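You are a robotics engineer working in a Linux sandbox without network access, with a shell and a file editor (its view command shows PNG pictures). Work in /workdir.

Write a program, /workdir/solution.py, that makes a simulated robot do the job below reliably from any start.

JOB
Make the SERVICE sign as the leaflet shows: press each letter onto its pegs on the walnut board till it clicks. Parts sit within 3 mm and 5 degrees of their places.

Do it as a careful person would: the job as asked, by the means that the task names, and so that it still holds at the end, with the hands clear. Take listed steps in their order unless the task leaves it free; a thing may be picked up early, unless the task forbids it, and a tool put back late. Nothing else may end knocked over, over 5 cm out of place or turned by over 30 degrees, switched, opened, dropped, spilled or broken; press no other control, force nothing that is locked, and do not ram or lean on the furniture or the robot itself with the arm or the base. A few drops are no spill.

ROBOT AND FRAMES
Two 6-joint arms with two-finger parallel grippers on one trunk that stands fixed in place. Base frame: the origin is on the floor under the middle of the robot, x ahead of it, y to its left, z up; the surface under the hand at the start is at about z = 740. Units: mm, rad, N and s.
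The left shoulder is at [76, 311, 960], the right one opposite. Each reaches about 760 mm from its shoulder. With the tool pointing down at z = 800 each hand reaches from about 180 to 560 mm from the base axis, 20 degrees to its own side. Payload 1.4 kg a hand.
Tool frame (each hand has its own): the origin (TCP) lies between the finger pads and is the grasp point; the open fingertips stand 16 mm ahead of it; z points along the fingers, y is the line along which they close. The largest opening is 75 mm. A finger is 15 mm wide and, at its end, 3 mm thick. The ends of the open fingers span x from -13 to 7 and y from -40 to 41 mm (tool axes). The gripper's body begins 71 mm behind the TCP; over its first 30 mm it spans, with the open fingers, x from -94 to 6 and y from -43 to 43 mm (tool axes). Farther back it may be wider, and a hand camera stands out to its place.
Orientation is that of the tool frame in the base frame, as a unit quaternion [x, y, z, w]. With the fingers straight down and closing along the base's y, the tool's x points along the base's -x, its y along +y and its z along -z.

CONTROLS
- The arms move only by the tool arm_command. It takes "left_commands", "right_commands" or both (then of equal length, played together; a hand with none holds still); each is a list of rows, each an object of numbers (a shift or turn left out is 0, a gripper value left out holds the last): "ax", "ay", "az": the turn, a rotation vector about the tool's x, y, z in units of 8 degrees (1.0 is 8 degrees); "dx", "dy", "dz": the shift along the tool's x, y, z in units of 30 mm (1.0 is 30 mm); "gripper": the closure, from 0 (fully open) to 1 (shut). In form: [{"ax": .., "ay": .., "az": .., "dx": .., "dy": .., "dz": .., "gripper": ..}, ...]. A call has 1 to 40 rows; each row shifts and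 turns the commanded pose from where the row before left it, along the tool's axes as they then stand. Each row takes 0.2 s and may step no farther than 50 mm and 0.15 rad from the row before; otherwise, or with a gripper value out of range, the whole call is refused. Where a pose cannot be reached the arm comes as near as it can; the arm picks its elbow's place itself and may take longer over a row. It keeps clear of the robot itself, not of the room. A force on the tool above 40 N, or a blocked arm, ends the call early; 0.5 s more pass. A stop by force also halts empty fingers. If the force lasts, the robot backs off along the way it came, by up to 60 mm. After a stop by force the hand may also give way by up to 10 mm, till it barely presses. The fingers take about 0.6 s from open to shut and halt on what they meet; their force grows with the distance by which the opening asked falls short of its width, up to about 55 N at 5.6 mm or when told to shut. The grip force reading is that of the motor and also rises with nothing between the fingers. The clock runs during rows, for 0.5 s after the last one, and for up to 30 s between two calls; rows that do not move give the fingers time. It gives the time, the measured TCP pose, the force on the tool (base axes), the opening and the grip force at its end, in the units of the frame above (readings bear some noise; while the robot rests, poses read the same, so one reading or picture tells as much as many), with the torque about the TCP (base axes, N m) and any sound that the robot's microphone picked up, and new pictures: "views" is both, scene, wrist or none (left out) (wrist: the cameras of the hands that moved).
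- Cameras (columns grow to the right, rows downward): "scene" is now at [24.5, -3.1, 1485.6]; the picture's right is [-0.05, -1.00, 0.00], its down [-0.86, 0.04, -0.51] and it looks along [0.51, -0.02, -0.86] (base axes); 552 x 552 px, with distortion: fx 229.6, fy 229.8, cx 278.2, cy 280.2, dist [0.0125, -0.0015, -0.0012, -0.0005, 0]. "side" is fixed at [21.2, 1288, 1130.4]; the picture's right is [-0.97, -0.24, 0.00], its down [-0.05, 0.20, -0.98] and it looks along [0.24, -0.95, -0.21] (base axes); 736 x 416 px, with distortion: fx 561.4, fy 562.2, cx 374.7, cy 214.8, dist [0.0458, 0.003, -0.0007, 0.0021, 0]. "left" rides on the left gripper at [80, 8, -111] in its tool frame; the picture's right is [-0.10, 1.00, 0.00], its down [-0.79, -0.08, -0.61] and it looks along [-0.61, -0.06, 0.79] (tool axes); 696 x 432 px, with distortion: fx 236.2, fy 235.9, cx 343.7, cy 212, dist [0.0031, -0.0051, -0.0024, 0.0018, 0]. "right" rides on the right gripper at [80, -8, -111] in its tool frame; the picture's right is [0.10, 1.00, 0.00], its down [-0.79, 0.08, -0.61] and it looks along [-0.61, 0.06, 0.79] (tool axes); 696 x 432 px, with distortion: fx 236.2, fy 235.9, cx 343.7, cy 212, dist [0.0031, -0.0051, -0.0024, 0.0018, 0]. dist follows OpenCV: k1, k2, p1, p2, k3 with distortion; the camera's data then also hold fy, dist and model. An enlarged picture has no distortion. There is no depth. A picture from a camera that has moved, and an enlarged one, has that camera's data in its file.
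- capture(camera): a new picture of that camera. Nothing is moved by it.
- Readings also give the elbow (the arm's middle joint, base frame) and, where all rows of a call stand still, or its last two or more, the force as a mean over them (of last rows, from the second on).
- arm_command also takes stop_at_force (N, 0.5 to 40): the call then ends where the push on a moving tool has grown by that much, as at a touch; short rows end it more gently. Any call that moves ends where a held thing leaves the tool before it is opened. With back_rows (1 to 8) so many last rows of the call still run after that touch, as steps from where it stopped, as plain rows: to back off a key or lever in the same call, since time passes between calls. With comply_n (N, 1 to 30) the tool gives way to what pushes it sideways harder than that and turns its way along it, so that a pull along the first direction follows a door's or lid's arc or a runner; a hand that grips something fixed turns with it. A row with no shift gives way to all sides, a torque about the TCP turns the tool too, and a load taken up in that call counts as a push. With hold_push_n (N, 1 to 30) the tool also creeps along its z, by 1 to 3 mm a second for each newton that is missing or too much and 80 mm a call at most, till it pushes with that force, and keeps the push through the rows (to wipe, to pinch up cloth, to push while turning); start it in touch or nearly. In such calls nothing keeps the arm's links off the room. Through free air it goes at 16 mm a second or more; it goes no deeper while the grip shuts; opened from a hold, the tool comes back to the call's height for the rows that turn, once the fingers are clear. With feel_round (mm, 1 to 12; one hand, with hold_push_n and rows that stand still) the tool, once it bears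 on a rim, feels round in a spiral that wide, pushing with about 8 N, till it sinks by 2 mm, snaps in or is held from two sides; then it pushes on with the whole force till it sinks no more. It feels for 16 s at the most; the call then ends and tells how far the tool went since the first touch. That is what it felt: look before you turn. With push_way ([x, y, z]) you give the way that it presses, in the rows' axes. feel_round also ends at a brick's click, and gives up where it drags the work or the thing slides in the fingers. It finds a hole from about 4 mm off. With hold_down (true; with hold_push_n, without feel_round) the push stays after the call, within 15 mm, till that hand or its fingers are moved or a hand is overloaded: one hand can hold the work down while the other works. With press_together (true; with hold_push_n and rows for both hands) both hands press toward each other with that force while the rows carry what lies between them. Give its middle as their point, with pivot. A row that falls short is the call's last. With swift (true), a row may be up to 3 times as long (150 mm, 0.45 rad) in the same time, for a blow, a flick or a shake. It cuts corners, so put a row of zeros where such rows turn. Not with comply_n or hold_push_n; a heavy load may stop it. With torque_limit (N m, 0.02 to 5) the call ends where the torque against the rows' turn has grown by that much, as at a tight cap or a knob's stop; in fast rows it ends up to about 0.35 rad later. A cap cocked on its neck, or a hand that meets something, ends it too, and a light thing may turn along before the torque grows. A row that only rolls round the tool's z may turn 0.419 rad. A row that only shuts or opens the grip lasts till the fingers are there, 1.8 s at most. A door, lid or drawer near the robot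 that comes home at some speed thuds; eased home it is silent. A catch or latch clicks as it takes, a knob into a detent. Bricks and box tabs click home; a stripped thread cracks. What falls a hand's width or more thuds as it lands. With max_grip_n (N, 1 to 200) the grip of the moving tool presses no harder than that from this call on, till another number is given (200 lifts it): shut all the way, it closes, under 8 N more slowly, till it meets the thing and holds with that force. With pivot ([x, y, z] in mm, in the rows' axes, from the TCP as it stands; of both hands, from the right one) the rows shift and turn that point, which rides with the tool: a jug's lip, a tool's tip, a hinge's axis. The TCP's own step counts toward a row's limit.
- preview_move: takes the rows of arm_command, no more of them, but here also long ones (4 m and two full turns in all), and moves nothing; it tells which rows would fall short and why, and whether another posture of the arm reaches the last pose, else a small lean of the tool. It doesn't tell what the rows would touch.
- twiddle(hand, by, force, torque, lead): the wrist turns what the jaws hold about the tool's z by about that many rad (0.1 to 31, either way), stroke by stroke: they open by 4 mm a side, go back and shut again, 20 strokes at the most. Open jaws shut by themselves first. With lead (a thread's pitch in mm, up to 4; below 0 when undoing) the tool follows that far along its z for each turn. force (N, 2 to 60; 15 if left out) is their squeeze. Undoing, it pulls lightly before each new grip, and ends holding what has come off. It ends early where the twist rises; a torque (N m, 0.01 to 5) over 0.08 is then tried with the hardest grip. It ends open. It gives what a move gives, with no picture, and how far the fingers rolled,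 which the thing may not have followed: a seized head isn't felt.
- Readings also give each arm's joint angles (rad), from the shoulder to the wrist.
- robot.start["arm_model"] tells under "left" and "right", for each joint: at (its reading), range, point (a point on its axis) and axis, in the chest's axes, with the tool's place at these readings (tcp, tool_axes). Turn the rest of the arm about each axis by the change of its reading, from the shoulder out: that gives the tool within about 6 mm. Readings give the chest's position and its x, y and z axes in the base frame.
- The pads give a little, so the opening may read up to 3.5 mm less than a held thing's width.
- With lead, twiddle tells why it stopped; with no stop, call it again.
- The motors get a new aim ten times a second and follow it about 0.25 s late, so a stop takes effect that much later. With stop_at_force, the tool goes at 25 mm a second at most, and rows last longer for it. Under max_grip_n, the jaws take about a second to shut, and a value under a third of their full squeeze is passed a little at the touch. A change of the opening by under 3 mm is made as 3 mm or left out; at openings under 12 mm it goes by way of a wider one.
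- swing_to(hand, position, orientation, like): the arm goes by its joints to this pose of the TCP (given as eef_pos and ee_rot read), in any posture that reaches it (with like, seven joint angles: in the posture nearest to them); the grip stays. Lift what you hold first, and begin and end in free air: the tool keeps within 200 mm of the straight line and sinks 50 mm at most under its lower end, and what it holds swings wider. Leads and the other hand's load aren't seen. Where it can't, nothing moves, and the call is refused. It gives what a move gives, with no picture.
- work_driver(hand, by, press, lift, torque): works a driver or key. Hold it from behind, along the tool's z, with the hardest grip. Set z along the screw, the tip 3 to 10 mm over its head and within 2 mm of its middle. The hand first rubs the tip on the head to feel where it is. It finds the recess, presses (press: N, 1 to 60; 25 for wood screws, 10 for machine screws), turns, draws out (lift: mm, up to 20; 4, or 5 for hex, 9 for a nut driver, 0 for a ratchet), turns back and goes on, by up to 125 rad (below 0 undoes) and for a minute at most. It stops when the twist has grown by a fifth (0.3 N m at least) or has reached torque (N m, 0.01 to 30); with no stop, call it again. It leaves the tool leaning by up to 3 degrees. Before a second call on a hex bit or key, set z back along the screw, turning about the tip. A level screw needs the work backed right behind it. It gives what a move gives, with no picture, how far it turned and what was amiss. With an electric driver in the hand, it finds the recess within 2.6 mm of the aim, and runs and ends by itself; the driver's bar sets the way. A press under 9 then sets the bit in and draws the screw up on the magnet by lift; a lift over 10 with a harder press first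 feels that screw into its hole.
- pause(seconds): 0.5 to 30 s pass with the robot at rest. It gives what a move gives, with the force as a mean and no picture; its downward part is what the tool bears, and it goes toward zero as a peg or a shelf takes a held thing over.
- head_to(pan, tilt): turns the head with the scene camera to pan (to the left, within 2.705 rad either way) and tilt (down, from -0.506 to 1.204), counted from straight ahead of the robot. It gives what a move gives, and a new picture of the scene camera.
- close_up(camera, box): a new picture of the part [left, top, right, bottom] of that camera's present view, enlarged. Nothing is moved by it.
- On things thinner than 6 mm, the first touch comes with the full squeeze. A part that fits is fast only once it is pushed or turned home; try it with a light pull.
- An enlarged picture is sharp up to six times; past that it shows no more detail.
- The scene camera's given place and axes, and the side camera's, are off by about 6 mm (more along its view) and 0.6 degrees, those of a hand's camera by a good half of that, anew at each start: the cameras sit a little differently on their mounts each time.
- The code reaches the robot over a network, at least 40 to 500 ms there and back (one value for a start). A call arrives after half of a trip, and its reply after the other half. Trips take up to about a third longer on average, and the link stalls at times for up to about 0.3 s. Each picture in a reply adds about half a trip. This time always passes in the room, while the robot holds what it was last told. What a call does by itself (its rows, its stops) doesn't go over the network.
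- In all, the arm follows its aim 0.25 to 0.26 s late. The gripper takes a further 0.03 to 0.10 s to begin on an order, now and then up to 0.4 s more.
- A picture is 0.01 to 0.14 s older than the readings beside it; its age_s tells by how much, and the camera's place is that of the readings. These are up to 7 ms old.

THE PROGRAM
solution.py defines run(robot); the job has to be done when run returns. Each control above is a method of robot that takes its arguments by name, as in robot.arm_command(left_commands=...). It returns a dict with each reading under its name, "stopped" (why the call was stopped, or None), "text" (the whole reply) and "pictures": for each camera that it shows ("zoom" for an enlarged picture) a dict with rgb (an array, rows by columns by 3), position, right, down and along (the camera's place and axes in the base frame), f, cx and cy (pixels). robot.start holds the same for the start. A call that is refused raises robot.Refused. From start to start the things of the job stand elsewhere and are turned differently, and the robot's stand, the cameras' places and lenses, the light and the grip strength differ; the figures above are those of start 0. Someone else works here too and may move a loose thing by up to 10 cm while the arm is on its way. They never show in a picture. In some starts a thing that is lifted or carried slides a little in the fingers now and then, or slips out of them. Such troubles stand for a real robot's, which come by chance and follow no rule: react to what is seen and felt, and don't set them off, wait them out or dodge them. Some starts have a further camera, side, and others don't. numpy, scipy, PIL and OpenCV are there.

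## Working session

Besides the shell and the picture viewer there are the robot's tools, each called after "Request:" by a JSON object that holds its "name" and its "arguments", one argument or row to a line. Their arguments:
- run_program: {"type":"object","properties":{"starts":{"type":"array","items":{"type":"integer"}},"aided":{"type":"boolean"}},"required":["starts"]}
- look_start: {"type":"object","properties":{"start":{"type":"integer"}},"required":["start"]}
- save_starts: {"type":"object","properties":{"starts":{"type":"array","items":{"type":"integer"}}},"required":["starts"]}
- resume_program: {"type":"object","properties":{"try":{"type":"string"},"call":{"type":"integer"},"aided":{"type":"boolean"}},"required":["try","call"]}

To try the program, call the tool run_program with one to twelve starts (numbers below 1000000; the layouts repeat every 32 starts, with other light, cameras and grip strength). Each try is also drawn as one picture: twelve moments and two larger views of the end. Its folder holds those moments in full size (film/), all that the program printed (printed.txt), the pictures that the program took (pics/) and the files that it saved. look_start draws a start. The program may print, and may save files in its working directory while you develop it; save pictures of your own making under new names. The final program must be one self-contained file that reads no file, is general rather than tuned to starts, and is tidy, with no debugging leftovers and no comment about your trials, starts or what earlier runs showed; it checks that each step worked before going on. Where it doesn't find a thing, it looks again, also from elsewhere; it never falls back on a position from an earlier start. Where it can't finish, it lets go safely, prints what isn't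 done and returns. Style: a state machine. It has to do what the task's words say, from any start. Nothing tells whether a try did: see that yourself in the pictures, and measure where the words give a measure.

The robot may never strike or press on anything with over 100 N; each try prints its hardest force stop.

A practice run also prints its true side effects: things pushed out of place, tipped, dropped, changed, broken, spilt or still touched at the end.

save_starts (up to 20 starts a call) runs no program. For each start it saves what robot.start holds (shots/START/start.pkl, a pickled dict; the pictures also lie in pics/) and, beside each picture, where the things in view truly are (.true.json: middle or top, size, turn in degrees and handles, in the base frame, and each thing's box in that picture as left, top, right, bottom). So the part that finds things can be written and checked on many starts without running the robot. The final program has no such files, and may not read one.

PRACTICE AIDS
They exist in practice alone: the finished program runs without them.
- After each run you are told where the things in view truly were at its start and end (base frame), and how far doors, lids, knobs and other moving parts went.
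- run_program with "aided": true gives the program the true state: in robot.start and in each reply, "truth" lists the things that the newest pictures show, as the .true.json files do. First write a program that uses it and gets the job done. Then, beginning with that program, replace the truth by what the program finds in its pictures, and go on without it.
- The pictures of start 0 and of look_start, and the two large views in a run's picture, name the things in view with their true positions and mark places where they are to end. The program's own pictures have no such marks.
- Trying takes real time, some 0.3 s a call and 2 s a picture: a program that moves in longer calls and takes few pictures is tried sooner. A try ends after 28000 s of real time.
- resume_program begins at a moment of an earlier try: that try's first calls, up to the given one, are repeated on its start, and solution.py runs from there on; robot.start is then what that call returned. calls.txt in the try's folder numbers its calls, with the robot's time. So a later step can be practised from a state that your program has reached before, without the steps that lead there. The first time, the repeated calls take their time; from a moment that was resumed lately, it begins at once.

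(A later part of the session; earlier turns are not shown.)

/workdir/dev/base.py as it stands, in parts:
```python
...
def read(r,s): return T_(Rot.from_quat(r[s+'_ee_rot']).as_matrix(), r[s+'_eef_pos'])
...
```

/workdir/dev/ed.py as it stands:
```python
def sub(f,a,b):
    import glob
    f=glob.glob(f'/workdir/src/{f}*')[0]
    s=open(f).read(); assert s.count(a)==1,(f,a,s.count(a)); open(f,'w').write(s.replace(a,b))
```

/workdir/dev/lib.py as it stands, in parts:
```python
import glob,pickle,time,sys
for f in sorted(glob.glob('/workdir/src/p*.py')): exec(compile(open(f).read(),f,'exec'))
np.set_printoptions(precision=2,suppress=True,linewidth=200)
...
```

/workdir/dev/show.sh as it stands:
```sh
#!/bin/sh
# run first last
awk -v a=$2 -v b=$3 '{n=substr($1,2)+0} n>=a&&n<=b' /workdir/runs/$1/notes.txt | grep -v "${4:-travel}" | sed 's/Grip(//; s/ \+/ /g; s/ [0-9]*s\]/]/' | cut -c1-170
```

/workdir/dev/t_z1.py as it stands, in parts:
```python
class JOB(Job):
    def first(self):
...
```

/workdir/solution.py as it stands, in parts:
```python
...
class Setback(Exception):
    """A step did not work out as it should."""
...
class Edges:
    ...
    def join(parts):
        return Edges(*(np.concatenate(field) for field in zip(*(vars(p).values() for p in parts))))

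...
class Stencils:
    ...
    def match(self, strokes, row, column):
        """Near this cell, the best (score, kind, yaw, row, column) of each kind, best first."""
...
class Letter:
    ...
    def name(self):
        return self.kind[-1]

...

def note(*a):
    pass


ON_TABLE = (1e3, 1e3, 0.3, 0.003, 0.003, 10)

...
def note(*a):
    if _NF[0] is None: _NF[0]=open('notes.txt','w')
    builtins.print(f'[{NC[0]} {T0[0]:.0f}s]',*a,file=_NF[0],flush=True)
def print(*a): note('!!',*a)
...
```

```bash
cd /workdir; dev/show.sh 044_start138 185 262 "travel\|arch"
```

```text
[190] sink [-1.7 -1.31 16.3 ] [-1.2 0.2 -0.5]
[191] sink [ 2.32 1.75 21.2 ] [-4.3 -1.9 0.5]
[192] sink [ 1.67 0.46 18.83] [ 2.1 0.9 -1.3]
[193] sink [-3.46 -0.95 11.63] [-0.4 -0.3 -0.7]
[194] sink [-0.31 0.01 6.41] [ 1.2 0.2 -1.1]
[195] sink [-0.21 0.1 5.42] [ 0.2 -0.2 0.3]
[196] sink [ 0.37 -0.1 4.05] [-0.6 0.5 0.6]
[197] sink [1.56 0.28 2.47] [0.9 0.1 0.2]
[198] sink [-1. -1.29 -0. ] [-5. -0.7 0.3]
[199] shut 12.8 55.9 [-2.99 1.52 -1.73 -0.34 -0.13 0.28]
[203] held 0.44 0.26 [ 5.43 -2.58 1.38 -0.19 -0.58 8.97]
[203] held 0.45 0.16 [ 6.07 -5.71 3.03 1.54 0.41 8.42]
[203] held 0.49 0.14 [ 4.68 -16.11 2.41 2.06 -0.43 8.02]
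[205] sink [-0.26 -0.74 46.86] [-1.3 -0.4 0.3]
[206] sink [ 1.11 -0.85 45.78] [-0.7 0.1 2.5]
[207] sink [ 1.86 0.5 45.34] [2.2 0.3 3.9]
[208] sink [ 1.71 -1.94 44.54] [0. 0.5 3.1]
[208] !! set_down: the V does not get down to the table
[211] >> stopped in row 29 (right hand): the held thing left the tool; the commanded pose is now the measured one ['stopped in row 29 (right hand): the held thing left th
[211] !! set_down: right arm: the letter slipped out
[217] survey [442.36 36.15 760.7 ] [('lying I', [320.0, 199.0, 754.0]), ('C', [453.0, 359.0, 758.0]), ('V', [582.0, -391.0, 758.0]), ('L', [576.0, 236.0, 758.0]), ('E', [
[217] PLAN V [ 581.99 -391.15 758.4 ] 1.49 right x=-16.8, y=24, degrees=14.7, width=14, style='snug', gap=4.5) True 20 None
[219] letter V 0.9 0.97 [ 1.2 -2.88 -1.93 0.1 -0.68 0.04]
[219] holes V [1.01 1. ]
[222] letter V 0.92 0.93 [ 1.28 0.07 0.22 0.25 -0.39 -0.11]
[225] sink [-0.28 0.36 17.42] [-2. 0.2 -0.2]
[226] sink [ 1.42 -1.39 16. ] [ 3.1 -0.2 -0.6]
[227] sink [-0.75 -0.02 10.07] [ 2.6 -0.3 0.1]
[228] sink [-0.56 1.14 9.06] [-2.5 0. 0.7]
[229] sink [-1.62 -0.2 5.37] [-0.5 -0.2 -0.1]
[230] sink [ 1.69 -0.99 3.44] [-3.4 0.8 0.5]
[231] sink [1.17 0.09 1.91] [ 0.7 0.2 -0.3]
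[232] sink [0.86 0.48 0.71] [ 0.4 -1.6 0.8]
[233] shut 13.2 56.1 [-0.7 0.26 0.09 -0.1 -0.1 0.03]
[234] !! grasp: right arm: the letter slipped out
[235] >> stopped in row 1 (right hand): the held thing left the tool; the commanded pose is now the measured one ['stopped in row 1 (right hand): the held thing left the 
[235] !! recover: right arm: stopped in row 1 (right hand): the held thing left the tool; the commanded pose is now the measured one
[242] survey [442.36 36.15 760.7 ] [('lying I', [320.0, 199.0, 754.0]), ('C', [453.0, 359.0, 758.0]), ('V', [600.0, -390.0, 758.0]), ('L', [576.0, 236.0, 758.0]), ('E', [
[242] PLAN V [ 599.55 -389.63 758.4 ] 1.55 right x=-16.8, y=24, degrees=14.7, width=14, style='snug', gap=4.5) True 20 None
[245] letter V 0.88 0.97 [ 0.75 0.27 -0.1 0.09 -0.09 0.13]
[245] holes V [0.99 1.01]
[249] letter V 0.91 0.93 [ 1.2 -1.82 -0.46 0.11 -0.02 -0.36]
[252] sink [ 0.27 0.19 19.7 ] [ 0.5 0. -0.3]
[253] sink [ 1.37 0.08 19.33] [-1.1 0.4 -0.4]
[254] sink [ 1.26 0.09 18.26] [-1.1 -0.6 0.9]
[255] sink [-1.11 0.29 13.12] [-4.2 0.4 0.4]
[256] sink [ 0.78 -1.56 12.04] [ 3.4 -0.2 -0.8]
[257] sink [-0.77 -0.38 7.01] [ 0. -0.5 0.1]
[258] sink [-1.02 -0.18 2.27] [ 1.1 -1.2 -0.7]
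[259] sink [-0.92 0.01 2.17] [-0.3 0.6 -0.1]
[260] sink [-0.52 -0.38 1.66] [-0.9 -0.4 0.1]
[261] sink [ 2.37 -1.87 -1.03] [ 3.5 -0.3 0.1]
[262] shut 13.2 55.7 [-1.17 -1.27 2.04 0.49 -0.42 0.1 ]
```

```bash
cd /workdir; dev/show.sh 044_start137 420 570 "travel\|arch\|sink"; dev/show.sh 044_start132 20 60 "travel\|arch"
```

```text
[420] letter C 0.97 0.97 [-1.94 -0.94 -1.52 0.07 0.02 -0.07]
[420] board 0.97 [-1.79 -1.12 -0.32 0.13 0.04 0.27]
[420] INSPECT C [-0.09 -0.42 0.24 0.16 -0.03 -0.34] True
[420] PLAN E [ 578.86 -308.93 758.4 ] 1.53 right x=-2, y=0, degrees=0, width=40, style='snug', gap=9.0) True 20 None
[422] letter E 1.0 0.92 [ 0.8 4.2 1.14 0.67 0.08 -0.21]
[422] holes E [0.99 1. 0.98 1. ]
[424] letter E 1.0 0.92 [ 0.11 0.03 0.11 0.26 0.18 -0.07]
[431] shut 39.4 58.5 [ 0.34 0.2 1.9 -0.46 -0.24 -0.1 ]
[433] >> stopped in row 2 (right hand): the held thing left the tool; the commanded pose is now the measured one ['stopped in row 2 (right hand): the held thing left the 
[433] !! grasp: right arm: the letter slipped out
[439] survey [431.87 -70.78 760.7 ] [('L', [564.0, 130.0, 758.0]), ('F', [414.0, -393.0, 758.0]), ('E', [532.0, -332.0, 758.0])]
[439] PLAN E [ 531.52 -332.16 758.4 ] 1.02 right x=-2, y=0, degrees=0, width=40, style='snug', gap=9.0) True 0 None
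[442] letter E 1.0 0.89 [-0.02 0.32 -0.87 -0.73 -0.21 0.17]
[442] holes E [0.29 1. 1. 0.37]
[442] PLAN E [ 531.03 -331.44 758.4 ] 3.02 right x=-2, y=0, degrees=0, width=40, style='snug', gap=9.0) False 0 (array([ 550., -390.]), -22)
[445] letter E 1.0 0.89 [-0.71 -2.4 0.32 -0.13 -0.2 -0.42]
[445] holes E [0.33 0.99 0.99 0.3 ]
[447] letter E 1.0 0.9 [-0.35 -0.32 -0.14 -0.14 -0.05 0.03]
[454] shut 39.4 58.1 [ 0.08 -0.46 0.61 0.13 -0.15 -0.09]
[458] held 0.95 0.58 [ 0.12 1.27 -0.23 -0.04 -0.14 0.14]
[468] PLAN E [ 550.11 -391.21 758.4 ] 1.88 right x=-2, y=0, degrees=0, width=40, style='snug', gap=9.0) True 56 None
[471] letter E 0.99 0.94 [ 0.15 1.45 0.94 0.24 -0.32 -0.33]
[471] holes E [0.4 1. 1. 0.41]
[473] letter E 1.0 0.94 [-0.09 -0.29 0.18 0.07 -0.04 0.09]
[481] shut 39.1 58.0 [ 2.01 -0.05 0.07 -0.14 0.1 -0.04]
[483] TIP [ 606.85 -415.97 794.38] [ 0.21 -0.8 -0.56] face [-0.24 0.9 -0.37] foot 756.0862022211966 [ 4.88 70.36 63.43 31.92 54.52 -108.18]
[497] survey [431.87 -70.78 760.7 ] [('L', [564.0, 130.0, 758.0]), ('F', [414.0, -393.0, 758.0])]
[501] blobs [[424.0, 176.0], [428.0, -316.0], [632.0, -454.0], [150.0, 718.0], [616.0, 544.0], [686.0, 612.0], [704.0, -670.0]]
[501] tumbled E []
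[501] tumbled E []
[501] tumbled E [np.float64(0.74), np.float64(0.74), np.float64(0.74)]
[501] GUESS E [ 619.9 -442.88 778.5 ] [ 0.19 -0.98 0.01] None
[503] tumbled E [np.float64(0.64), np.float64(0.64), np.float64(0.64)]
[504] tilted letter E 0.8 0.99247116 [-0.79 -0.25 -0.09 0.05 0.09 -0.13]
[504] holes E [1.01 0.4 0.53 1. ]
[504] EXAMINED E [ 623.13 -446.54 776.28] [ 0.18 -0.98 0. ] False
[504] PLAN E [ 624.74 -455.59 776.31] 3.36 right x=np.float64(0.0), y=np.float64(30.0), degrees=0, width=18.4, style='pinch', gap=11) True 35 None
[506] tilted letter E 0.92 0.9938028 [-4.06 3.52 -0.04 -0.04 0.73 -1.34]
[510] tilted letter E 0.94 0.99401975 [-0.78 -0.69 -0.04 -0.11 -0.22 0.23]
[517] shut 18.3 58.2 [-0.08 -0.18 0.31 0.18 0.05 0.09]
[518] TIP [ 600.07 -506.93 797.59] [ 0.53 -0.53 -0.67] face [ 0.48 -0.47 0.74] foot 743.0 [-10.27 54.77 85.24 -2.81 25.41 -66.25]
[536] survey [431.87 -70.78 760.7 ] [('L', [564.0, 130.0, 758.0]), ('E', [603.0, -540.0, 758.0]), ('F', [414.0, -393.0, 758.0])]
[536] PLAN E [ 602.55 -539.78 758.4 ] 2.63 right x=-2, y=0, degrees=0, width=40, style='snug', gap=9.0) False 42 (array([ 550., -390.]), 0)
[538] letter E 1.0 0.92 [ 1.29 -0.67 1.01 -0.33 -0.45 0. ]
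[538] holes E [1. 1. 1. 1.01]
[541] letter E 0.99 0.94 [-0.79 -0.94 0.7 -0.33 -0.19 -0.12]
[547] shut 39.4 57.8 [ 0.87 -0.15 0.27 -0.07 -0.19 -0.23]
[551] held 0.88 0.56 [ 0.12 0.5 0.39 0.11 -0.16 0.4 ]
[565] PLAN E [ 550.74 -390.15 758.4 ] 1.02 right x=-2, y=0, degrees=0, width=40, style='snug', gap=9.0) True 0 None
[568] letter E 1.0 0.91 [ 0.3 -1.96 -1.5 -0.73 -0.38 -0.35]
[568] holes E [1. 1. 1. 1.]
[21] board 0.9 [ 1.53 2.06 0.65 0.13 0.29 -0.3 ]
[21] errors True [ 82.13 -5.19 -108.86] [ 0.41 -0.23 0.26 -0.74 1.7 4.14] [-1.02 1.22 -0.98] [-0.16 -0.22 0.04]
[22] PLAN S [674.04 -63.75 758.4 ] 5.33 right x=np.float64(14.62232759055921), y=np.float64(15.393928312415383), degrees=128, width=np.float64(60.580828904245976), style=
[24] letter S 1.0 0.95 [-0.69 -2.56 3.25 -0.16 0.97 0.16]
[26] letter S 0.97 0.79 [ 0.12 0.25 -0.13 0.04 0.08 0.02]
[28] sink [ 0.49 0.58 16.29] [-0.3 -0.2 0.4]
[29] sink [ 0.01 -0.04 11.28] [-0.4 0.4 0.7]
[30] sink [-1.8 0.52 4.47] [-1.6 -0.3 0.2]
[31] sink [ 0.22 -0.66 0.97] [ 0.4 -0.1 0.6]
[32] shut 13.3 58.0 [-0.66 0.25 -0.72 0.24 0.36 0.15]
[37] held 0.23 0.31 [ 2.29 0.06 -0.34 -0.04 2.53 -4.16]
[37] held 0.23 0.11 [ 5.22 6.79 -1.44 -3.81 0.52 6.84]
[37] held 0.66 -0.21 [-0.14 12.38 6.25 8. -5.09 9.98]
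[39] sink [ 0.93 2.39 47.91] [-0.2 0.2 0.5]
[40] sink [-0.35 0.97 44.9 ] [-0.8 -0.8 0. ]
[41] sink [-0.9 -1.37 37.07] [-1.7 -1.1 0.5]
[42] sink [ 0.46 1.54 36.2 ] [0.4 0.6 0. ]
[43] sink [-1.51 -0.91 29.8 ] [-2. -1.6 -1.1]
[44] sink [-1.18 -2.43 24.69] [-0.9 -0.8 0.4]
[45] sink [ 0.79 0.18 20.6 ] [-0.8 -0.3 -0.2]
[46] sink [ 1.47 1.15 16.2 ] [-0.6 -0.1 0.6]
[47] sink [ 0.27 1.02 13.3 ] [ 0.2 1.5 -0.3]
[48] sink [ 0.62 -1.39 8. ] [-0.3 0.5 -0.4]
[49] sink [-0.73 1.89 5.81] [ 0.5 1.4 -0.5]
[50] sink [1.36 2.7 4.84] [ 0.3 -0.5 0.9]
[51] sink [2.25 3.31 4.92] [0.7 1. 0.5]
[52] sink [0.44 4. 4.32] [-0.6 -1.1 2.9]
[53] sink [0.14 4.2 4.72] [1.3 1.9 1.1]
[57] PLAN S [340.08 214.24 758.4 ] 1.02 left x=0.3, y=-15, degrees=32, width=46, style='snug', gap=9.0) True 0 None
```

```bash
cd /workdir; cat > dev/final.py <<'EOF'
import glob,re,ast
text=''.join(open(f).read() for f in sorted(glob.glob('/workdir/src/p*.py')))
text=text.replace('def note(*a):\n    pass\n\n\n','')
text='\n'.join(l for l in text.split('\n') if not re.match(r'\s*note\(',l)).rstrip('\n')+'\n'
assert 'note' not in text and 'DEG' not in text
open('/workdir/solution.py','w').write(text)
lines=text.split('\n')
for i,l in enumerate(lines,1):
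    if len(l)>120 or l!=l.rstrip(): print('long/trailing',i,len(l),l[:80])
tree=ast.parse(text)
loads={n.id for n in ast.walk(tree) if isinstance(n,ast.Name) and isinstance(n.ctx,ast.Load)}
attrs={n.attr for n in ast.walk(tree) if isinstance(n,ast.Attribute) and isinstance(n.ctx,ast.Load)}
for n in ast.walk(tree):
    if isinstance(n,(ast.FunctionDef,ast.ClassDef)) and n.name not in loads|attrs and not n.name.startswith('__'): print('unused def',n.name)
    if isinstance(n,ast.Attribute) and isinstance(n.ctx,ast.Store) and n.attr not in attrs: print('unused attr',n.attr)
    if isinstance(n,ast.alias) and (n.asname or n.name) not in loads: print('unused import',n.name)
    if isinstance(n,ast.FunctionDef):
        L={m.id for m in ast.walk(n) if isinstance(m,ast.Name) and isinstance(m.ctx,ast.Load)}
        for m in ast.walk(n):
            if isinstance(m,ast.Name) and isinstance(m.ctx,ast.Store) and m.id not in L and m.id!='_': print('unused local',n.name,m.id)
        for a in n.args.args:
            if a.arg not in L and a.arg!='self': print('unused arg',n.name,a.arg)
for n in tree.body+[m for c in tree.body if isinstance(c,ast.ClassDef) for m in c.body]:
    if isinstance(n,ast.Assign):
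        for m in ast.walk(n):
            if isinstance(m,ast.Name) and isinstance(m.ctx,ast.Store) and m.id not in loads|attrs and m.id!='_': print('unused const',m.id)
for m in re.finditer(r'\n\n\n\n|[^\n]\n(def|class) |[^\n]\n\n(def|class|# -----) ',text):
    i=text[:m.end()].count('\n')
    if not lines[i-1].startswith('@') and not lines[i-2].startswith('# ---'): print('spacing',i+1,lines[i][:60])
print(len(lines),'lines')
EOF
python3 dev/final.py; python3 -m pyflakes solution.py 2>&1 | head; python3 -m pycodestyle --max-line-length=120 solution.py 2>&1 | head; grep -n "#" solution.py | grep -v "# ---" 
```

```text
unused local find_letters score
unused def run
unused local patches count
2086 lines
python3.13: No module named pyflakes
python3.13: No module named pycodestyle
22:DOWN = np.diag([-1.0, 1.0, -1.0])  # a tool that points down, with its camera towards the robot
140:THICKNESS = 18.4  # of a letter
141:BRIGHT, WALNUT, BRASS, DARK, ANY = range(5)  # the channels of a picture; ANY is a change of light or colour
193:        self.wires = np.hstack([np.broadcast_arrays(*wire) for wire in wires])  # points, tangents and two normals
241:SYMMETRIC = ('S', 'I')  # these look and fit the same after half a turn
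243:# The board's frame is in the middle of its top, x along the text. Each place: letter, its middle, its pegs.
246:SEAT_HEIGHT = 19.9  # of the face of a letter that is home; one that only rests on its pegs is CATCH higher
259:PEG_RINGS = np.array([(2.4, 6.15), (1.7, 7.4)])  # radius and height at the foot and the top of a peg's cap
260:BOARD_BOXES = [((0, 0, -BOARD_HALF[2]), BOARD_HALF),  # middles and half sizes: the board, its clamps, its pegs
264:STAND = (shift(42, 0, 826), np.array([127.0, 444.0, 35.0]))  # the robot's own base plate
479:AREA = (150, -720), (1000, 720)  # corners of the part of the room that is mapped
480:LYING, TUMBLED = (8, 8, 1.5, 0.01, 0.01, 0.2), (10, 10, 10, 0.3, 0.3, 0.3)  # how far off a guess at a letter may be
866:OPEN, EMPTY = 75.0, 8.0  # fingers that shut to less than EMPTY hold nothing
869:                           (6, 13, -25), (-34, 13, -25)])  # x, thickness, z
904:    STIFFNESS = np.array([75e3, 75e3, 70e3, 13e3, 13e3, 13e3])  # N mm per rad
913:        self.adrift = False  # whether the aim is known only roughly, as after a stop
914:        self.held = None  # the frame of the letter in the fingers, in the tool's frame
922:    # -- readings
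958:    # -- looking
1005:    # -- moving
1105:HOVER = 55.0       # height over a grip from which the hand looks, and at which letters travel
1106:WITHDRAW = 30.0    # how far the fingers draw back from a letter that they let sink over
1110:SAG, SLIDE = 8.0, 14.0  # how far a travelling tool may hang below its way, and a letter below its hold
1160:# Where the fingertips press a letter home: (x, y, directions of the line between them, their opening).
1260:        self.rolls = letter.turned and letter.name == 'I'  # it is turned over where it lies
1492:    MOST_VISITS = 24  # to any one state, for any one place
1493:    MOST_DOUBTS = 3   # times that the work goes back to an earlier place
1499:        self.letters = []  # the loose ones
1500:        self.filled = set()  # the places that have a letter on their pegs
1501:        self.fast = set()  # those of them whose letter has clicked and still looks right
1502:        self.place = 0  # the place being worked on
1525:    # -- what the states know
1601:    # -- moves that the states share
1633:    # -- looks that the states share
1768:    # -- the states
```

```bash
cd /workdir; python3 - <<'EOF'
import sys; sys.path.append('dev')
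from ed import sub
sub('p5',"    for score, letter in sorted(found, key=lambda pair: -pair[0]):","    for _, letter in sorted(found, key=lambda pair: -pair[0]):")
sub('p5',"        count, labels, stats, _ = cv2.connectedComponentsWithStats","        _, labels, stats, _ = cv2.connectedComponentsWithStats")
sub('p8',"if index not in job.fast]","if index not in job.fast & job.filled]")
sub('p8',"    MOST_DOUBTS = 3   # times","    MOST_DOUBTS = 3  # times")
sub('p7',"HOVER = 55.0       # height","HOVER = 55.0  # height")
sub('p7',"WITHDRAW = 30.0    # how far","WITHDRAW = 30.0  # how far")
sub('p8','''ON_TABLE = (1e3, 1e3, 0.3, 0.003, 0.003, 10)
''','''ON_TABLE = (1e3, 1e3, 0.3, 0.003, 0.003, 10)  # of a letter that lies flat, only its height and tilt are known
''')
sub('p1','''The head camera maps the table. Each letter is then measured with a hand camera, gripped, carried
over its pegs, lined up with the board in one picture, pressed home and inspected. A letter that
no arm can take straight to its place is set down in between; one that lies on its side is
turned over first. Lengths are in mm and angles in rad, unless they pass through radians().
''','''The head camera maps the table. Each letter is then measured with a hand camera, gripped, carried
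over its pegs, lined up with the board in one picture, pressed till it clicks and inspected.

The states of Job run in this order:
    once:             survey, calibrate
    for each letter:  choose, approach, grasp, align, insert, inspect, press, inspect
    once:             review, finish
Other states come in between where they are needed:
    set_down, drag       for a letter that no hand can take straight to its place
    turn_over, tip_over  for one that does not lie face up
    search               for one that is not seen
    revisit              for one that may have come loose
    recover, unload      after a step that went wrong

Lengths are in mm. Angles are in rad, except for pitches and where they pass through radians().
''')
sub('p1','''class Setback(Exception):
    """A step did not work out as it should."""''','''class Setback(Exception):
    """A step did not work out as it should."""''')
EOF
python3 dev/final.py; python3 -m py_compile solution.py; sed -n 1490,1540p solution.py; tail -32 solution.py; cp solution.py final_a.py
```

```text
unused def run
2097 lines
            best, best_spare = arch, now
    tools = way(phases, best)
    steps = np.array([distance(a, b) for a, b in zip(tools, tools[1:])]) / (44, 0.13)
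    turns = np.abs(np.diff(arm.joints_for(tools)[0][:, :3], axis=0)) / 0.13
    rows = np.r_[0, np.cumsum(np.c_[steps, turns].max(1) + 1e-6)]
    return way(np.interp(rows[-1] * eased(int(1.7 * rows[-1]) + 2), rows, phases), best)
# ---------------------------------------------------------------- the job

ON_TABLE = (1e3, 1e3, 0.3, 0.003, 0.003, 10)  # of a letter that lies flat, only its height and tilt are known


class Job:
    """The state machine. Each state does one step, checks it and returns the next state."""
    MOST_VISITS = 24  # to any one state, for any one place
    MOST_DOUBTS = 3  # times that the work goes back to an earlier place

    def __init__(self, robot):
        self.robot, self.sounds = robot, set()
        self.arms = [Arm(robot, side, self.sounds) for side in SIDES]
        self.board = self.head_mount = self.leaflet = self.spots = None
        self.letters = []  # the loose ones
        self.filled = set()  # the places that have a letter on their pegs
        self.fast = set()  # those of them whose letter has clicked and still looks right
        self.place = 0  # the place being worked on
        self.arm = self.letter = self.leg = self.pitches = None
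        self.visits, self.failures = Counter(), []
        self.calibrated = self.searched = False
        self.firm_presses = self.retreats = self.doubts = 0

    def step(self, state):
        """Run one state; returns the next, or None at the end."""
        if self.visits[state.__name__] >= self.MOST_VISITS:
            state = self.finish
        self.visits[state.__name__] += 1
        try:
            return state()
        except (Setback, self.robot.Refused, ValueError) as trouble:
            print(f'{state.__name__}: {trouble}')
            if state != self.finish:
                return self.recover
            return self.finish if self.visits['finish'] < 3 else None

    def go_to_place(self, index):
        self.sounds.discard('snap')
        self.place, self.visits, self.failures, self.firm_presses = index, Counter(), [], 0

    # -- what the states know

    @property
    def goal(self):
        return self.board @ seat(self.place)
        return self.finish

    def recover(self):
        """After a setback: get the hands clear, then put down what they hold or look at the table again."""
        for arm in self.arms:
            if arm.held is not None:
                arm.wait(0.6)
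            rise = TABLE_Z + 75 - arm.tool[2, 3]
            if rise > 8 or self.room().clearance(arm, arm.tool, arm.opening) < 0:
                ways = np.array([shift(out, 0, max(rise, 15)) @ arm.tool for out in (0, 25, -25, 50)])
                room = np.minimum(self.room().clearance(arm, ways, arm.opening), arm.joints_for(ways)[1])
                ranked = np.argsort(-np.minimum(room, 3), kind='stable')
                self.retreats += 1
                arm.move(ways[ranked[(self.retreats - 1) // 2 % len(ways)]], stride=12)
                self.retreats = 0
        return self.unload if any(arm.held is not None for arm in self.arms) else self.survey

    def finish(self):
        """Lay down a letter that is still in the hand, and take the hands away."""
        if self.arm and self.arm.held is not None:
            self.arm.sink(self.grounded(self.arm.tool), 1.0, 2, 6)
            self.let_go(self.leg.hold.grip.opening, HOVER)
        self.park(self.arms)


def run(robot):
    job = Job(robot)
    state = job.survey
    while state:
        state = job.step(state)
    loose = [f'{name} (place {index + 1})' for index, name in enumerate(WORD) if index not in job.fast & job.filled]
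    print(f"Not done: {', '.join(loose)} not clicked home." if loose else 'Done: the sign reads SERVICE.')
```

Request:
{"name": "run_program", "arguments": {
  "starts": [141,142,143,144,145,147,148,149,150,151,152,153]
}}

```text
start 141: the program ran to its end; ended at 1120 s after 614 calls; force stops 0; side effects: none; picture: runs/045_start141/film.png
truly, at the start (base frame, mm): letter s middle [258.0, 10.0, 749.0], turned 79.0 degrees; letter e middle [545.0, 186.0, 749.0], turned -150.0 degrees; letter r middle [574.0, -288.0, 749.0], turned -69.0 degrees; letter v middle [595.0, -413.0, 749.0], turned -7.0 degrees; letter i middle [490.0, 293.0, 747.0], turned -60.0 degrees; letter c middle [352.0, 225.0, 749.0], turned -9.0 degrees; letter e middle [636.0, -587.0, 749.0], turned 136.0 degrees; letter f middle [412.0, -442.0, 749.0], turned -96.0 degrees
truly, at the end (base frame, mm): letter s middle [432.0, 57.0, 772.0], turned -90.0 degrees; letter e middle [432.0, -6.0, 772.0], turned -90.0 degrees; letter r middle [432.0, -69.0, 772.0], turned -90.0 degrees; letter v middle [432.0, -138.0, 772.0], turned -90.0 degrees; letter i middle [432.0, -189.0, 772.0], turned 90.0 degrees; letter c middle [432.0, -237.0, 772.0], turned -91.0 degrees; letter e middle [432.0, -299.0, 772.0], turned -90.0 degrees; letter f middle [412.0, -442.0, 749.0], turned -96.0 degrees
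approach: the S is not where it was
align: left arm: the letter slipped out
set_down: right arm: the letter slipped out
Done: the sign reads SERVICE.

start 142: the program ran to its end; ended at 678 s after 476 calls; force stops 0; side effects: none; picture: runs/045_start142/film.png
truly, at the start (base frame, mm): letter s middle [387.0, 418.0, 749.0], turned 163.0 degrees; letter e middle [392.0, 294.0, 749.0], turned -59.0 degrees; letter r middle [288.0, -451.0, 749.0], turned -69.0 degrees; letter v middle [499.0, -570.0, 749.0], turned 175.0 degrees; letter i middle [477.0, 402.0, 747.0], turned -96.0 degrees; letter c middle [367.0, -3.0, 749.0], turned -175.0 degrees; letter e middle [337.0, -260.0, 749.0], turned 114.0 degrees; letter f middle [462.0, -392.0, 749.0], turned -96.0 degrees; letter l middle [615.0, 130.0, 749.0], turned -95.0 degrees
truly, at the end (base frame, mm): letter s middle [482.0, 107.0, 772.0], turned 90.0 degrees; letter e middle [482.0, 44.0, 772.0], turned -90.0 degrees; letter r middle [482.0, -19.0, 772.0], turned -90.0 degrees; letter v middle [482.0, -88.0, 772.0], turned -90.0 degrees; letter i middle [482.0, -139.0, 772.0], turned 90.0 degrees; letter c middle [482.0, -186.0, 772.0], turned -91.0 degrees; letter e middle [482.0, -249.0, 772.0], turned -90.0 degrees; letter f middle [462.0, -392.0, 749.0], turned -96.0 degrees
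approach: the R is not where it was
Done: the sign reads SERVICE.

start 143: the program ran to its end; ended at 715 s after 488 calls; force stops 0; side effects: none; picture: runs/045_start143/film.png
truly, at the start (base frame, mm): letter s middle [615.0, 171.0, 749.0], turned 91.0 degrees; letter e middle [365.0, 207.0, 749.0], turned -19.0 degrees; letter r middle [260.0, -290.0, 749.0], turned 3.0 degrees; letter v middle [385.0, -572.0, 749.0], turned -62.0 degrees; letter i middle [600.0, -79.0, 747.0], turned 115.0 degrees; letter c middle [449.0, 316.0, 749.0], turned 52.0 degrees; letter e middle [585.0, -188.0, 749.0], turned 37.0 degrees; letter f middle [412.0, -442.0, 749.0], turned -96.0 degrees
truly, at the end (base frame, mm): letter s middle [432.0, 57.0, 772.0], turned 90.0 degrees; letter e middle [432.0, -6.0, 772.0], turned -90.0 degrees; letter r middle [432.0, -69.0, 772.0], turned -90.0 degrees; letter v middle [432.0, -138.0, 772.0], turned -90.0 degrees; letter i middle [432.0, -189.0, 772.0], turned 90.0 degrees; letter c middle [432.0, -237.0, 772.0], turned -91.0 degrees; letter e middle [432.0, -299.0, 772.0], turned -90.0 degrees; letter f middle [412.0, -442.0, 749.0], turned -96.0 degrees
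approach: the C is not where it was
Done: the sign reads SERVICE.

start 144: the program ran to its end; ended at 724 s after 484 calls; force stops 0; side effects: none; picture: runs/045_start144/film.png
truly, at the start (base frame, mm): letter s middle [529.0, 339.0, 749.0], turned -62.0 degrees; letter e middle [300.0, 346.0, 749.0], turned 66.0 degrees; letter r middle [639.0, -370.0, 749.0], turned -155.0 degrees; letter v middle [406.0, -437.0, 749.0], turned -45.0 degrees; letter i middle [651.0, 413.0, 747.0], turned 31.0 degrees; letter c middle [274.0, 135.0, 749.0], turned 64.0 degrees; letter e middle [566.0, -150.0, 749.0], turned 112.0 degrees; letter f middle [412.0, -292.0, 749.0], turned -96.0 degrees
truly, at the end (base frame, mm): letter s middle [432.0, 207.0, 772.0], turned -90.0 degrees; letter e middle [432.0, 144.0, 772.0], turned -90.0 degrees; letter r middle [432.0, 81.0, 772.0], turned -90.0 degrees; letter v middle [432.0, 12.0, 772.0], turned -90.0 degrees; letter i middle [432.0, -39.0, 772.0], turned 90.0 degrees; letter c middle [432.0, -87.0, 772.0], turned -90.0 degrees; letter e middle [432.0, -149.0, 772.0], turned -90.0 degrees
Done: the sign reads SERVICE.

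start 145: the program ran to its end; ended at 1060 s after 577 calls; force stops 0; side effects: none; picture: runs/045_start145/film.png
truly, at the start (base frame, mm): letter s middle [482.0, 250.0, 749.0], turned 143.0 degrees; letter e middle [551.0, -2.0, 749.0], turned 170.0 degrees; letter r middle [553.0, -240.0, 749.0], turned 118.0 degrees; letter v middle [453.0, -590.0, 749.0], turned 172.0 degrees; letter i middle [380.0, 338.0, 747.0], turned 128.0 degrees; letter c middle [243.0, 155.0, 749.0], turned -45.0 degrees; letter e middle [597.0, -147.0, 749.0], turned 175.0 degrees; letter f middle [412.0, -392.0, 749.0], turned -96.0 degrees; letter l middle [565.0, 130.0, 749.0], turned -95.0 degrees
truly, at the end (base frame, mm): letter s middle [432.0, 107.0, 772.0], turned 90.0 degrees; letter e middle [432.0, 44.0, 772.0], turned -90.0 degrees; letter r middle [432.0, -19.0, 772.0], turned -90.0 degrees; letter v middle [432.0, -88.0, 772.0], turned -90.0 degrees; letter i middle [432.0, -139.0, 772.0], turned 90.0 degrees; letter c middle [432.0, -186.0, 772.0], turned -90.0 degrees; letter e middle [432.0, -249.0, 772.0], turned -90.0 degrees; letter f middle [412.0, -392.0, 749.0], turned -96.0 degrees
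grasp: the fingers do not get down beside the lying I
Done: the sign reads SERVICE.

start 147: the program ran to its end; ended at 631 s after 486 calls; force stops 0; side effects: none; picture: runs/045_start147/film.png
truly, at the start (base frame, mm): letter s middle [564.0, 418.0, 749.0], turned -58.0 degrees; letter e middle [407.0, 490.0, 749.0], turned 121.0 degrees; letter r middle [571.0, -177.0, 749.0], turned -88.0 degrees; letter v middle [288.0, -308.0, 749.0], turned -87.0 degrees; letter i middle [591.0, 326.0, 747.0], turned 179.0 degrees; letter c middle [398.0, 388.0, 749.0], turned 3.0 degrees; letter e middle [577.0, -319.0, 749.0], turned 169.0 degrees; letter f middle [412.0, -292.0, 749.0], turned -96.0 degrees
truly, at the end (base frame, mm): letter s middle [432.0, 207.0, 772.0], turned -90.0 degrees; letter e middle [432.0, 144.0, 772.0], turned -90.0 degrees; letter r middle [432.0, 81.0, 772.0], turned -90.0 degrees; letter v middle [432.0, 12.0, 772.0], turned -90.0 degrees; letter i middle [432.0, -39.0, 772.0], turned 90.0 degrees; letter c middle [432.0, -87.0, 772.0], turned -91.0 degrees; letter e middle [432.0, -149.0, 772.0], turned -90.0 degrees
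grasp: right arm: the letter slipped out
grasp: right arm: the letter slipped out
Done: the sign reads SERVICE.

start 148: the program ran to its end; ended at 1001 s after 588 calls; force stops 0; side effects: none; picture: runs/045_start148/film.png
truly, at the start (base frame, mm): letter s middle [512.0, 339.0, 749.0], turned -106.0 degrees; letter e middle [573.0, -66.0, 749.0], turned -6.0 degrees; letter r middle [551.0, -203.0, 749.0], turned 33.0 degrees; letter v middle [411.0, -548.0, 749.0], turned -136.0 degrees; letter i middle [550.0, 181.0, 747.0], turned -121.0 degrees; letter c middle [314.0, 378.0, 749.0], turned -101.0 degrees; letter e middle [508.0, -447.0, 749.0], turned 90.0 degrees; letter f middle [412.0, -442.0, 749.0], turned -96.0 degrees; letter l middle [565.0, 80.0, 749.0], turned -95.0 degrees
truly, at the end (base frame, mm): letter s middle [432.0, 57.0, 772.0], turned -90.0 degrees; letter e middle [432.0, -299.0, 772.0], turned -90.0 degrees; letter r middle [432.0, -69.0, 772.0], turned -90.0 degrees; letter v middle [432.0, -138.0, 772.0], turned -90.0 degrees; letter i middle [432.0, -189.0, 772.0], turned -90.0 degrees; letter c middle [432.0, -237.0, 772.0], turned -90.0 degrees; letter e middle [432.0, -6.0, 772.0], turned -90.0 degrees; letter f middle [412.0, -442.0, 749.0], turned -96.0 degrees
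approach: the R is not where it was
grasp: right arm: the letter slipped out
grasp: left arm: the letter slipped out
grasp: right arm: the letter slipped out
Done: the sign reads SERVICE.

start 149: the program ran to its end; ended at 729 s after 512 calls; force stops 0; side effects: none; picture: runs/045_start149/film.png
truly, at the start (base frame, mm): letter s middle [488.0, 542.0, 749.0], turned -31.0 degrees; letter e middle [700.0, 412.0, 749.0], turned 25.0 degrees; letter r middle [393.0, -407.0, 749.0], turned -74.0 degrees; letter v middle [561.0, -407.0, 749.0], turned -107.0 degrees; letter i middle [346.0, 424.0, 747.0], turned 13.0 degrees; letter c middle [533.0, 446.0, 749.0], turned -79.0 degrees; letter e middle [558.0, -291.0, 749.0], turned -133.0 degrees; letter f middle [462.0, -292.0, 749.0], turned -96.0 degrees; letter l middle [615.0, 230.0, 749.0], turned -95.0 degrees
truly, at the end (base frame, mm): letter s middle [482.0, 207.0, 772.0], turned -90.0 degrees; letter e middle [482.0, -149.0, 772.0], turned -90.0 degrees; letter r middle [482.0, 81.0, 772.0], turned -90.0 degrees; letter v middle [482.0, 12.0, 772.0], turned -91.0 degrees; letter i middle [482.0, -39.0, 772.0], turned 90.0 degrees; letter c middle [482.0, -86.0, 772.0], turned -90.0 degrees; letter e middle [482.0, 144.0, 772.0], turned -90.0 degrees
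Done: the sign reads SERVICE.

start 150: the program ran to its end; ended at 703 s after 475 calls; force stops 0; side effects: none; picture: runs/045_start150/film.png
truly, at the start (base frame, mm): letter s middle [505.0, 281.0, 749.0], turned -49.0 degrees; letter e middle [275.0, 133.0, 749.0], turned 20.0 degrees; letter r middle [578.0, -158.0, 749.0], turned 32.0 degrees; letter v middle [355.0, -543.0, 749.0], turned -37.0 degrees; letter i middle [332.0, 252.0, 747.0], turned 176.0 degrees; letter c middle [365.0, 438.0, 749.0], turned -1.0 degrees; letter e middle [547.0, -356.0, 749.0], turned 173.0 degrees; letter f middle [412.0, -392.0, 749.0], turned -96.0 degrees
truly, at the end (base frame, mm): letter s middle [432.0, 107.0, 772.0], turned -90.0 degrees; letter e middle [432.0, 44.0, 772.0], turned -90.0 degrees; letter r middle [432.0, -19.0, 772.0], turned -90.0 degrees; letter v middle [432.0, -88.0, 772.0], turned -90.0 degrees; letter i middle [432.0, -139.0, 772.0], turned -90.0 degrees; letter c middle [432.0, -186.0, 772.0], turned -91.0 degrees; letter e middle [432.0, -249.0, 772.0], turned -90.0 degrees; letter f middle [412.0, -392.0, 749.0], turned -96.0 degrees
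grasp: right arm: the letter slipped out
Done: the sign reads SERVICE.

start 151: the program ran to its end; ended at 1058 s after 602 calls; force stops 0; side effects: none; picture: runs/045_start151/film.png
truly, at the start (base frame, mm): letter s middle [278.0, 357.0, 749.0], turned -1.0 degrees; letter e middle [503.0, 313.0, 749.0], turned 170.0 degrees; letter r middle [661.0, -62.0, 749.0], turned 114.0 degrees; letter v middle [309.0, -231.0, 749.0], turned 71.0 degrees; letter i middle [451.0, 478.0, 747.0], turned 132.0 degrees; letter c middle [635.0, 262.0, 749.0], turned 80.0 degrees; letter e middle [548.0, -379.0, 749.0], turned 3.0 degrees; letter f middle [462.0, -342.0, 749.0], turned -96.0 degrees
truly, at the end (base frame, mm): letter s middle [482.0, 157.0, 772.0], turned 90.0 degrees; letter e middle [482.0, 94.0, 772.0], turned -90.0 degrees; letter r middle [482.0, 31.0, 772.0], turned -90.0 degrees; letter v middle [482.0, -38.0, 772.0], turned -90.0 degrees; letter i middle [482.0, -89.0, 772.0], turned -90.0 degrees; letter c middle [482.0, -137.0, 772.0], turned -90.0 degrees; letter e middle [482.0, -199.0, 772.0], turned -90.0 degrees
grasp: left arm: the letter slipped out
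set_down: left arm: the letter slipped out
Done: the sign reads SERVICE.

start 152: the program ran to its end; ended at 759 s after 484 calls; force stops 0; side effects: none; picture: runs/045_start152/film.png
truly, at the start (base frame, mm): letter s middle [472.0, 411.0, 749.0], turned -153.0 degrees; letter e middle [320.0, 236.0, 749.0], turned -65.0 degrees; letter r middle [460.0, -430.0, 749.0], turned -56.0 degrees; letter v middle [314.0, 38.0, 749.0], turned -7.0 degrees; letter i middle [310.0, 116.0, 747.0], turned 66.0 degrees; letter c middle [432.0, 563.0, 749.0], turned 90.0 degrees; letter e middle [576.0, -340.0, 749.0], turned 57.0 degrees; letter f middle [462.0, -242.0, 749.0], turned -96.0 degrees; letter l middle [615.0, 280.0, 749.0], turned -95.0 degrees
truly, at the end (base frame, mm): letter s middle [482.0, 257.0, 772.0], turned -90.0 degrees; letter e middle [482.0, 194.0, 772.0], turned -90.0 degrees; letter r middle [482.0, 131.0, 772.0], turned -90.0 degrees; letter v middle [482.0, 62.0, 772.0], turned -91.0 degrees; letter i middle [482.0, 11.0, 772.0], turned -90.0 degrees; letter c middle [482.0, -37.0, 772.0], turned -91.0 degrees; letter e middle [482.0, -99.0, 772.0], turned -90.0 degrees
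Done: the sign reads SERVICE.

start 153: the program ran to its end; ended at 909 s after 623 calls; force stops 0; side effects: none; picture: runs/045_start153/film.png
truly, at the start (base frame, mm): letter s middle [545.0, 457.0, 749.0], turned 76.0 degrees; letter e middle [297.0, 240.0, 749.0], turned 30.0 degrees; letter r middle [294.0, -460.0, 749.0], turned -171.0 degrees; letter v middle [584.0, -529.0, 749.0], turned 78.0 degrees; letter i middle [532.0, 238.0, 747.0], turned 38.0 degrees; letter c middle [276.0, 86.0, 749.0], turned 14.0 degrees; letter e middle [287.0, -343.0, 749.0], turned -24.0 degrees; letter f middle [412.0, -392.0, 749.0], turned -96.0 degrees
truly, at the end (base frame, mm): letter s middle [432.0, 107.0, 772.0], turned 90.0 degrees; letter e middle [432.0, -249.0, 772.0], turned -90.0 degrees; letter r middle [432.0, -19.0, 772.0], turned -90.0 degrees; letter v middle [432.0, -88.0, 772.0], turned -90.0 degrees; letter i middle [432.0, -139.0, 772.0], turned -90.0 degrees; letter c middle [432.0, -187.0, 772.0], turned -90.0 degrees; letter e middle [432.0, 44.0, 772.0], turned -90.0 degrees; letter f middle [412.0, -392.0, 749.0], turned -96.0 degrees
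grasp: right arm: the letter slipped out
insert: the V does not go onto its pegs
set_down: the lying I does not get down to the table
grasp: left arm: the letter slipped out
grasp: left arm: the letter slipped out
grasp: right arm: the letter slipped out
Done: the sign reads SERVICE.
```

View /workdir/runs/045_start153/film.png

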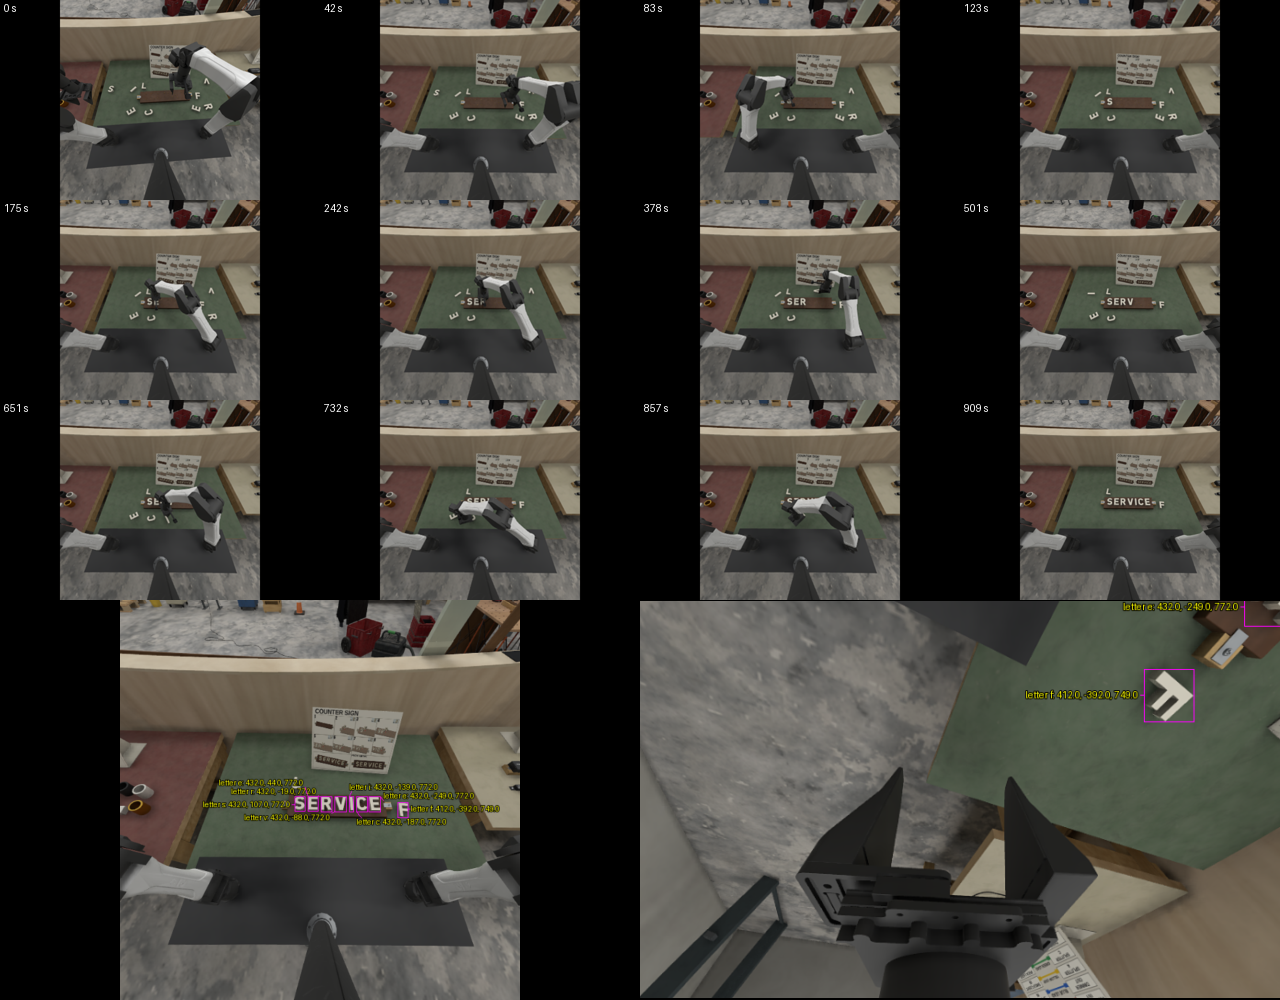

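```bash
cd /workdir; grep -n -B3 "^# -----" solution.py | cut -c1-90; head -5 runs/045_start153/calls.txt; tail -3 runs/045_start153/calls.txt
```

```text
38-    """A step did not work out as it should."""
39-
40-
41:# ---------------------------------------------------------------- rigid motions
--
120-    return np.stack([x, y, np.zeros_like(x)], -1)
121-
122-
123:# ---------------------------------------------------------------- the parts
--
275-STAND = (shift(42, 0, 826), np.array([127.0, 444.0, 35.0]))  # the robot's own base pl
276-
277-
278:# ---------------------------------------------------------------- arm geometry
--
323-        return q, self.upper + self.fore - span
324-
325-
326:# ---------------------------------------------------------------- measuring in pictur
--
485-    return Fit(frame, information, share)
486-
487-
488:# ---------------------------------------------------------------- finding things
--
872-    return found[0][1:] if found else None
873-
874-
875:# ---------------------------------------------------------------- the arms
--
1111-        self.follow(self.kin.forward(rest + np.outer(load * (1 - eased(8)), give)))
1112-        return firm
1113-
1114:# ---------------------------------------------------------------- planning
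--
1493-    turns = np.abs(np.diff(arm.joints_for(tools)[0][:, :3], axis=0)) / 0.13
1494-    rows = np.r_[0, np.cumsum(np.c_[steps, turns].max(1) + 1e-6)]
1495-    return way(np.interp(rows[-1] * eased(int(1.7 * rows[-1]) + 2), rows, phases), be
1496:# ---------------------------------------------------------------- the job
1 4.2 s arm_command
2 9.9 s arm_command
3 11.1 s head_to
4 11.4 s close_up
5 11.7 s close_up
621 907.8 s arm_command
622 909.0 s head_to
623 909.2 s close_up
```

```bash
cd /workdir; python3 - <<'EOF'
import glob
fs=sorted(glob.glob('src/p*.py'))
for f in fs:
    t=open(f).read().rstrip('\n')+'\n'
    open(f,'w').write(t+('\n\n' if f!=fs[-1] else ''))
EOF
python3 dev/final.py; python3 -m py_compile solution.py; diff solution.py final_a.py; cp solution.py final_b.py; rm -rf src_045; cp -r src src_045
```

```text
unused def run
2100 lines
1114d1113
< 
1497,1498d1495
< 
< 
```

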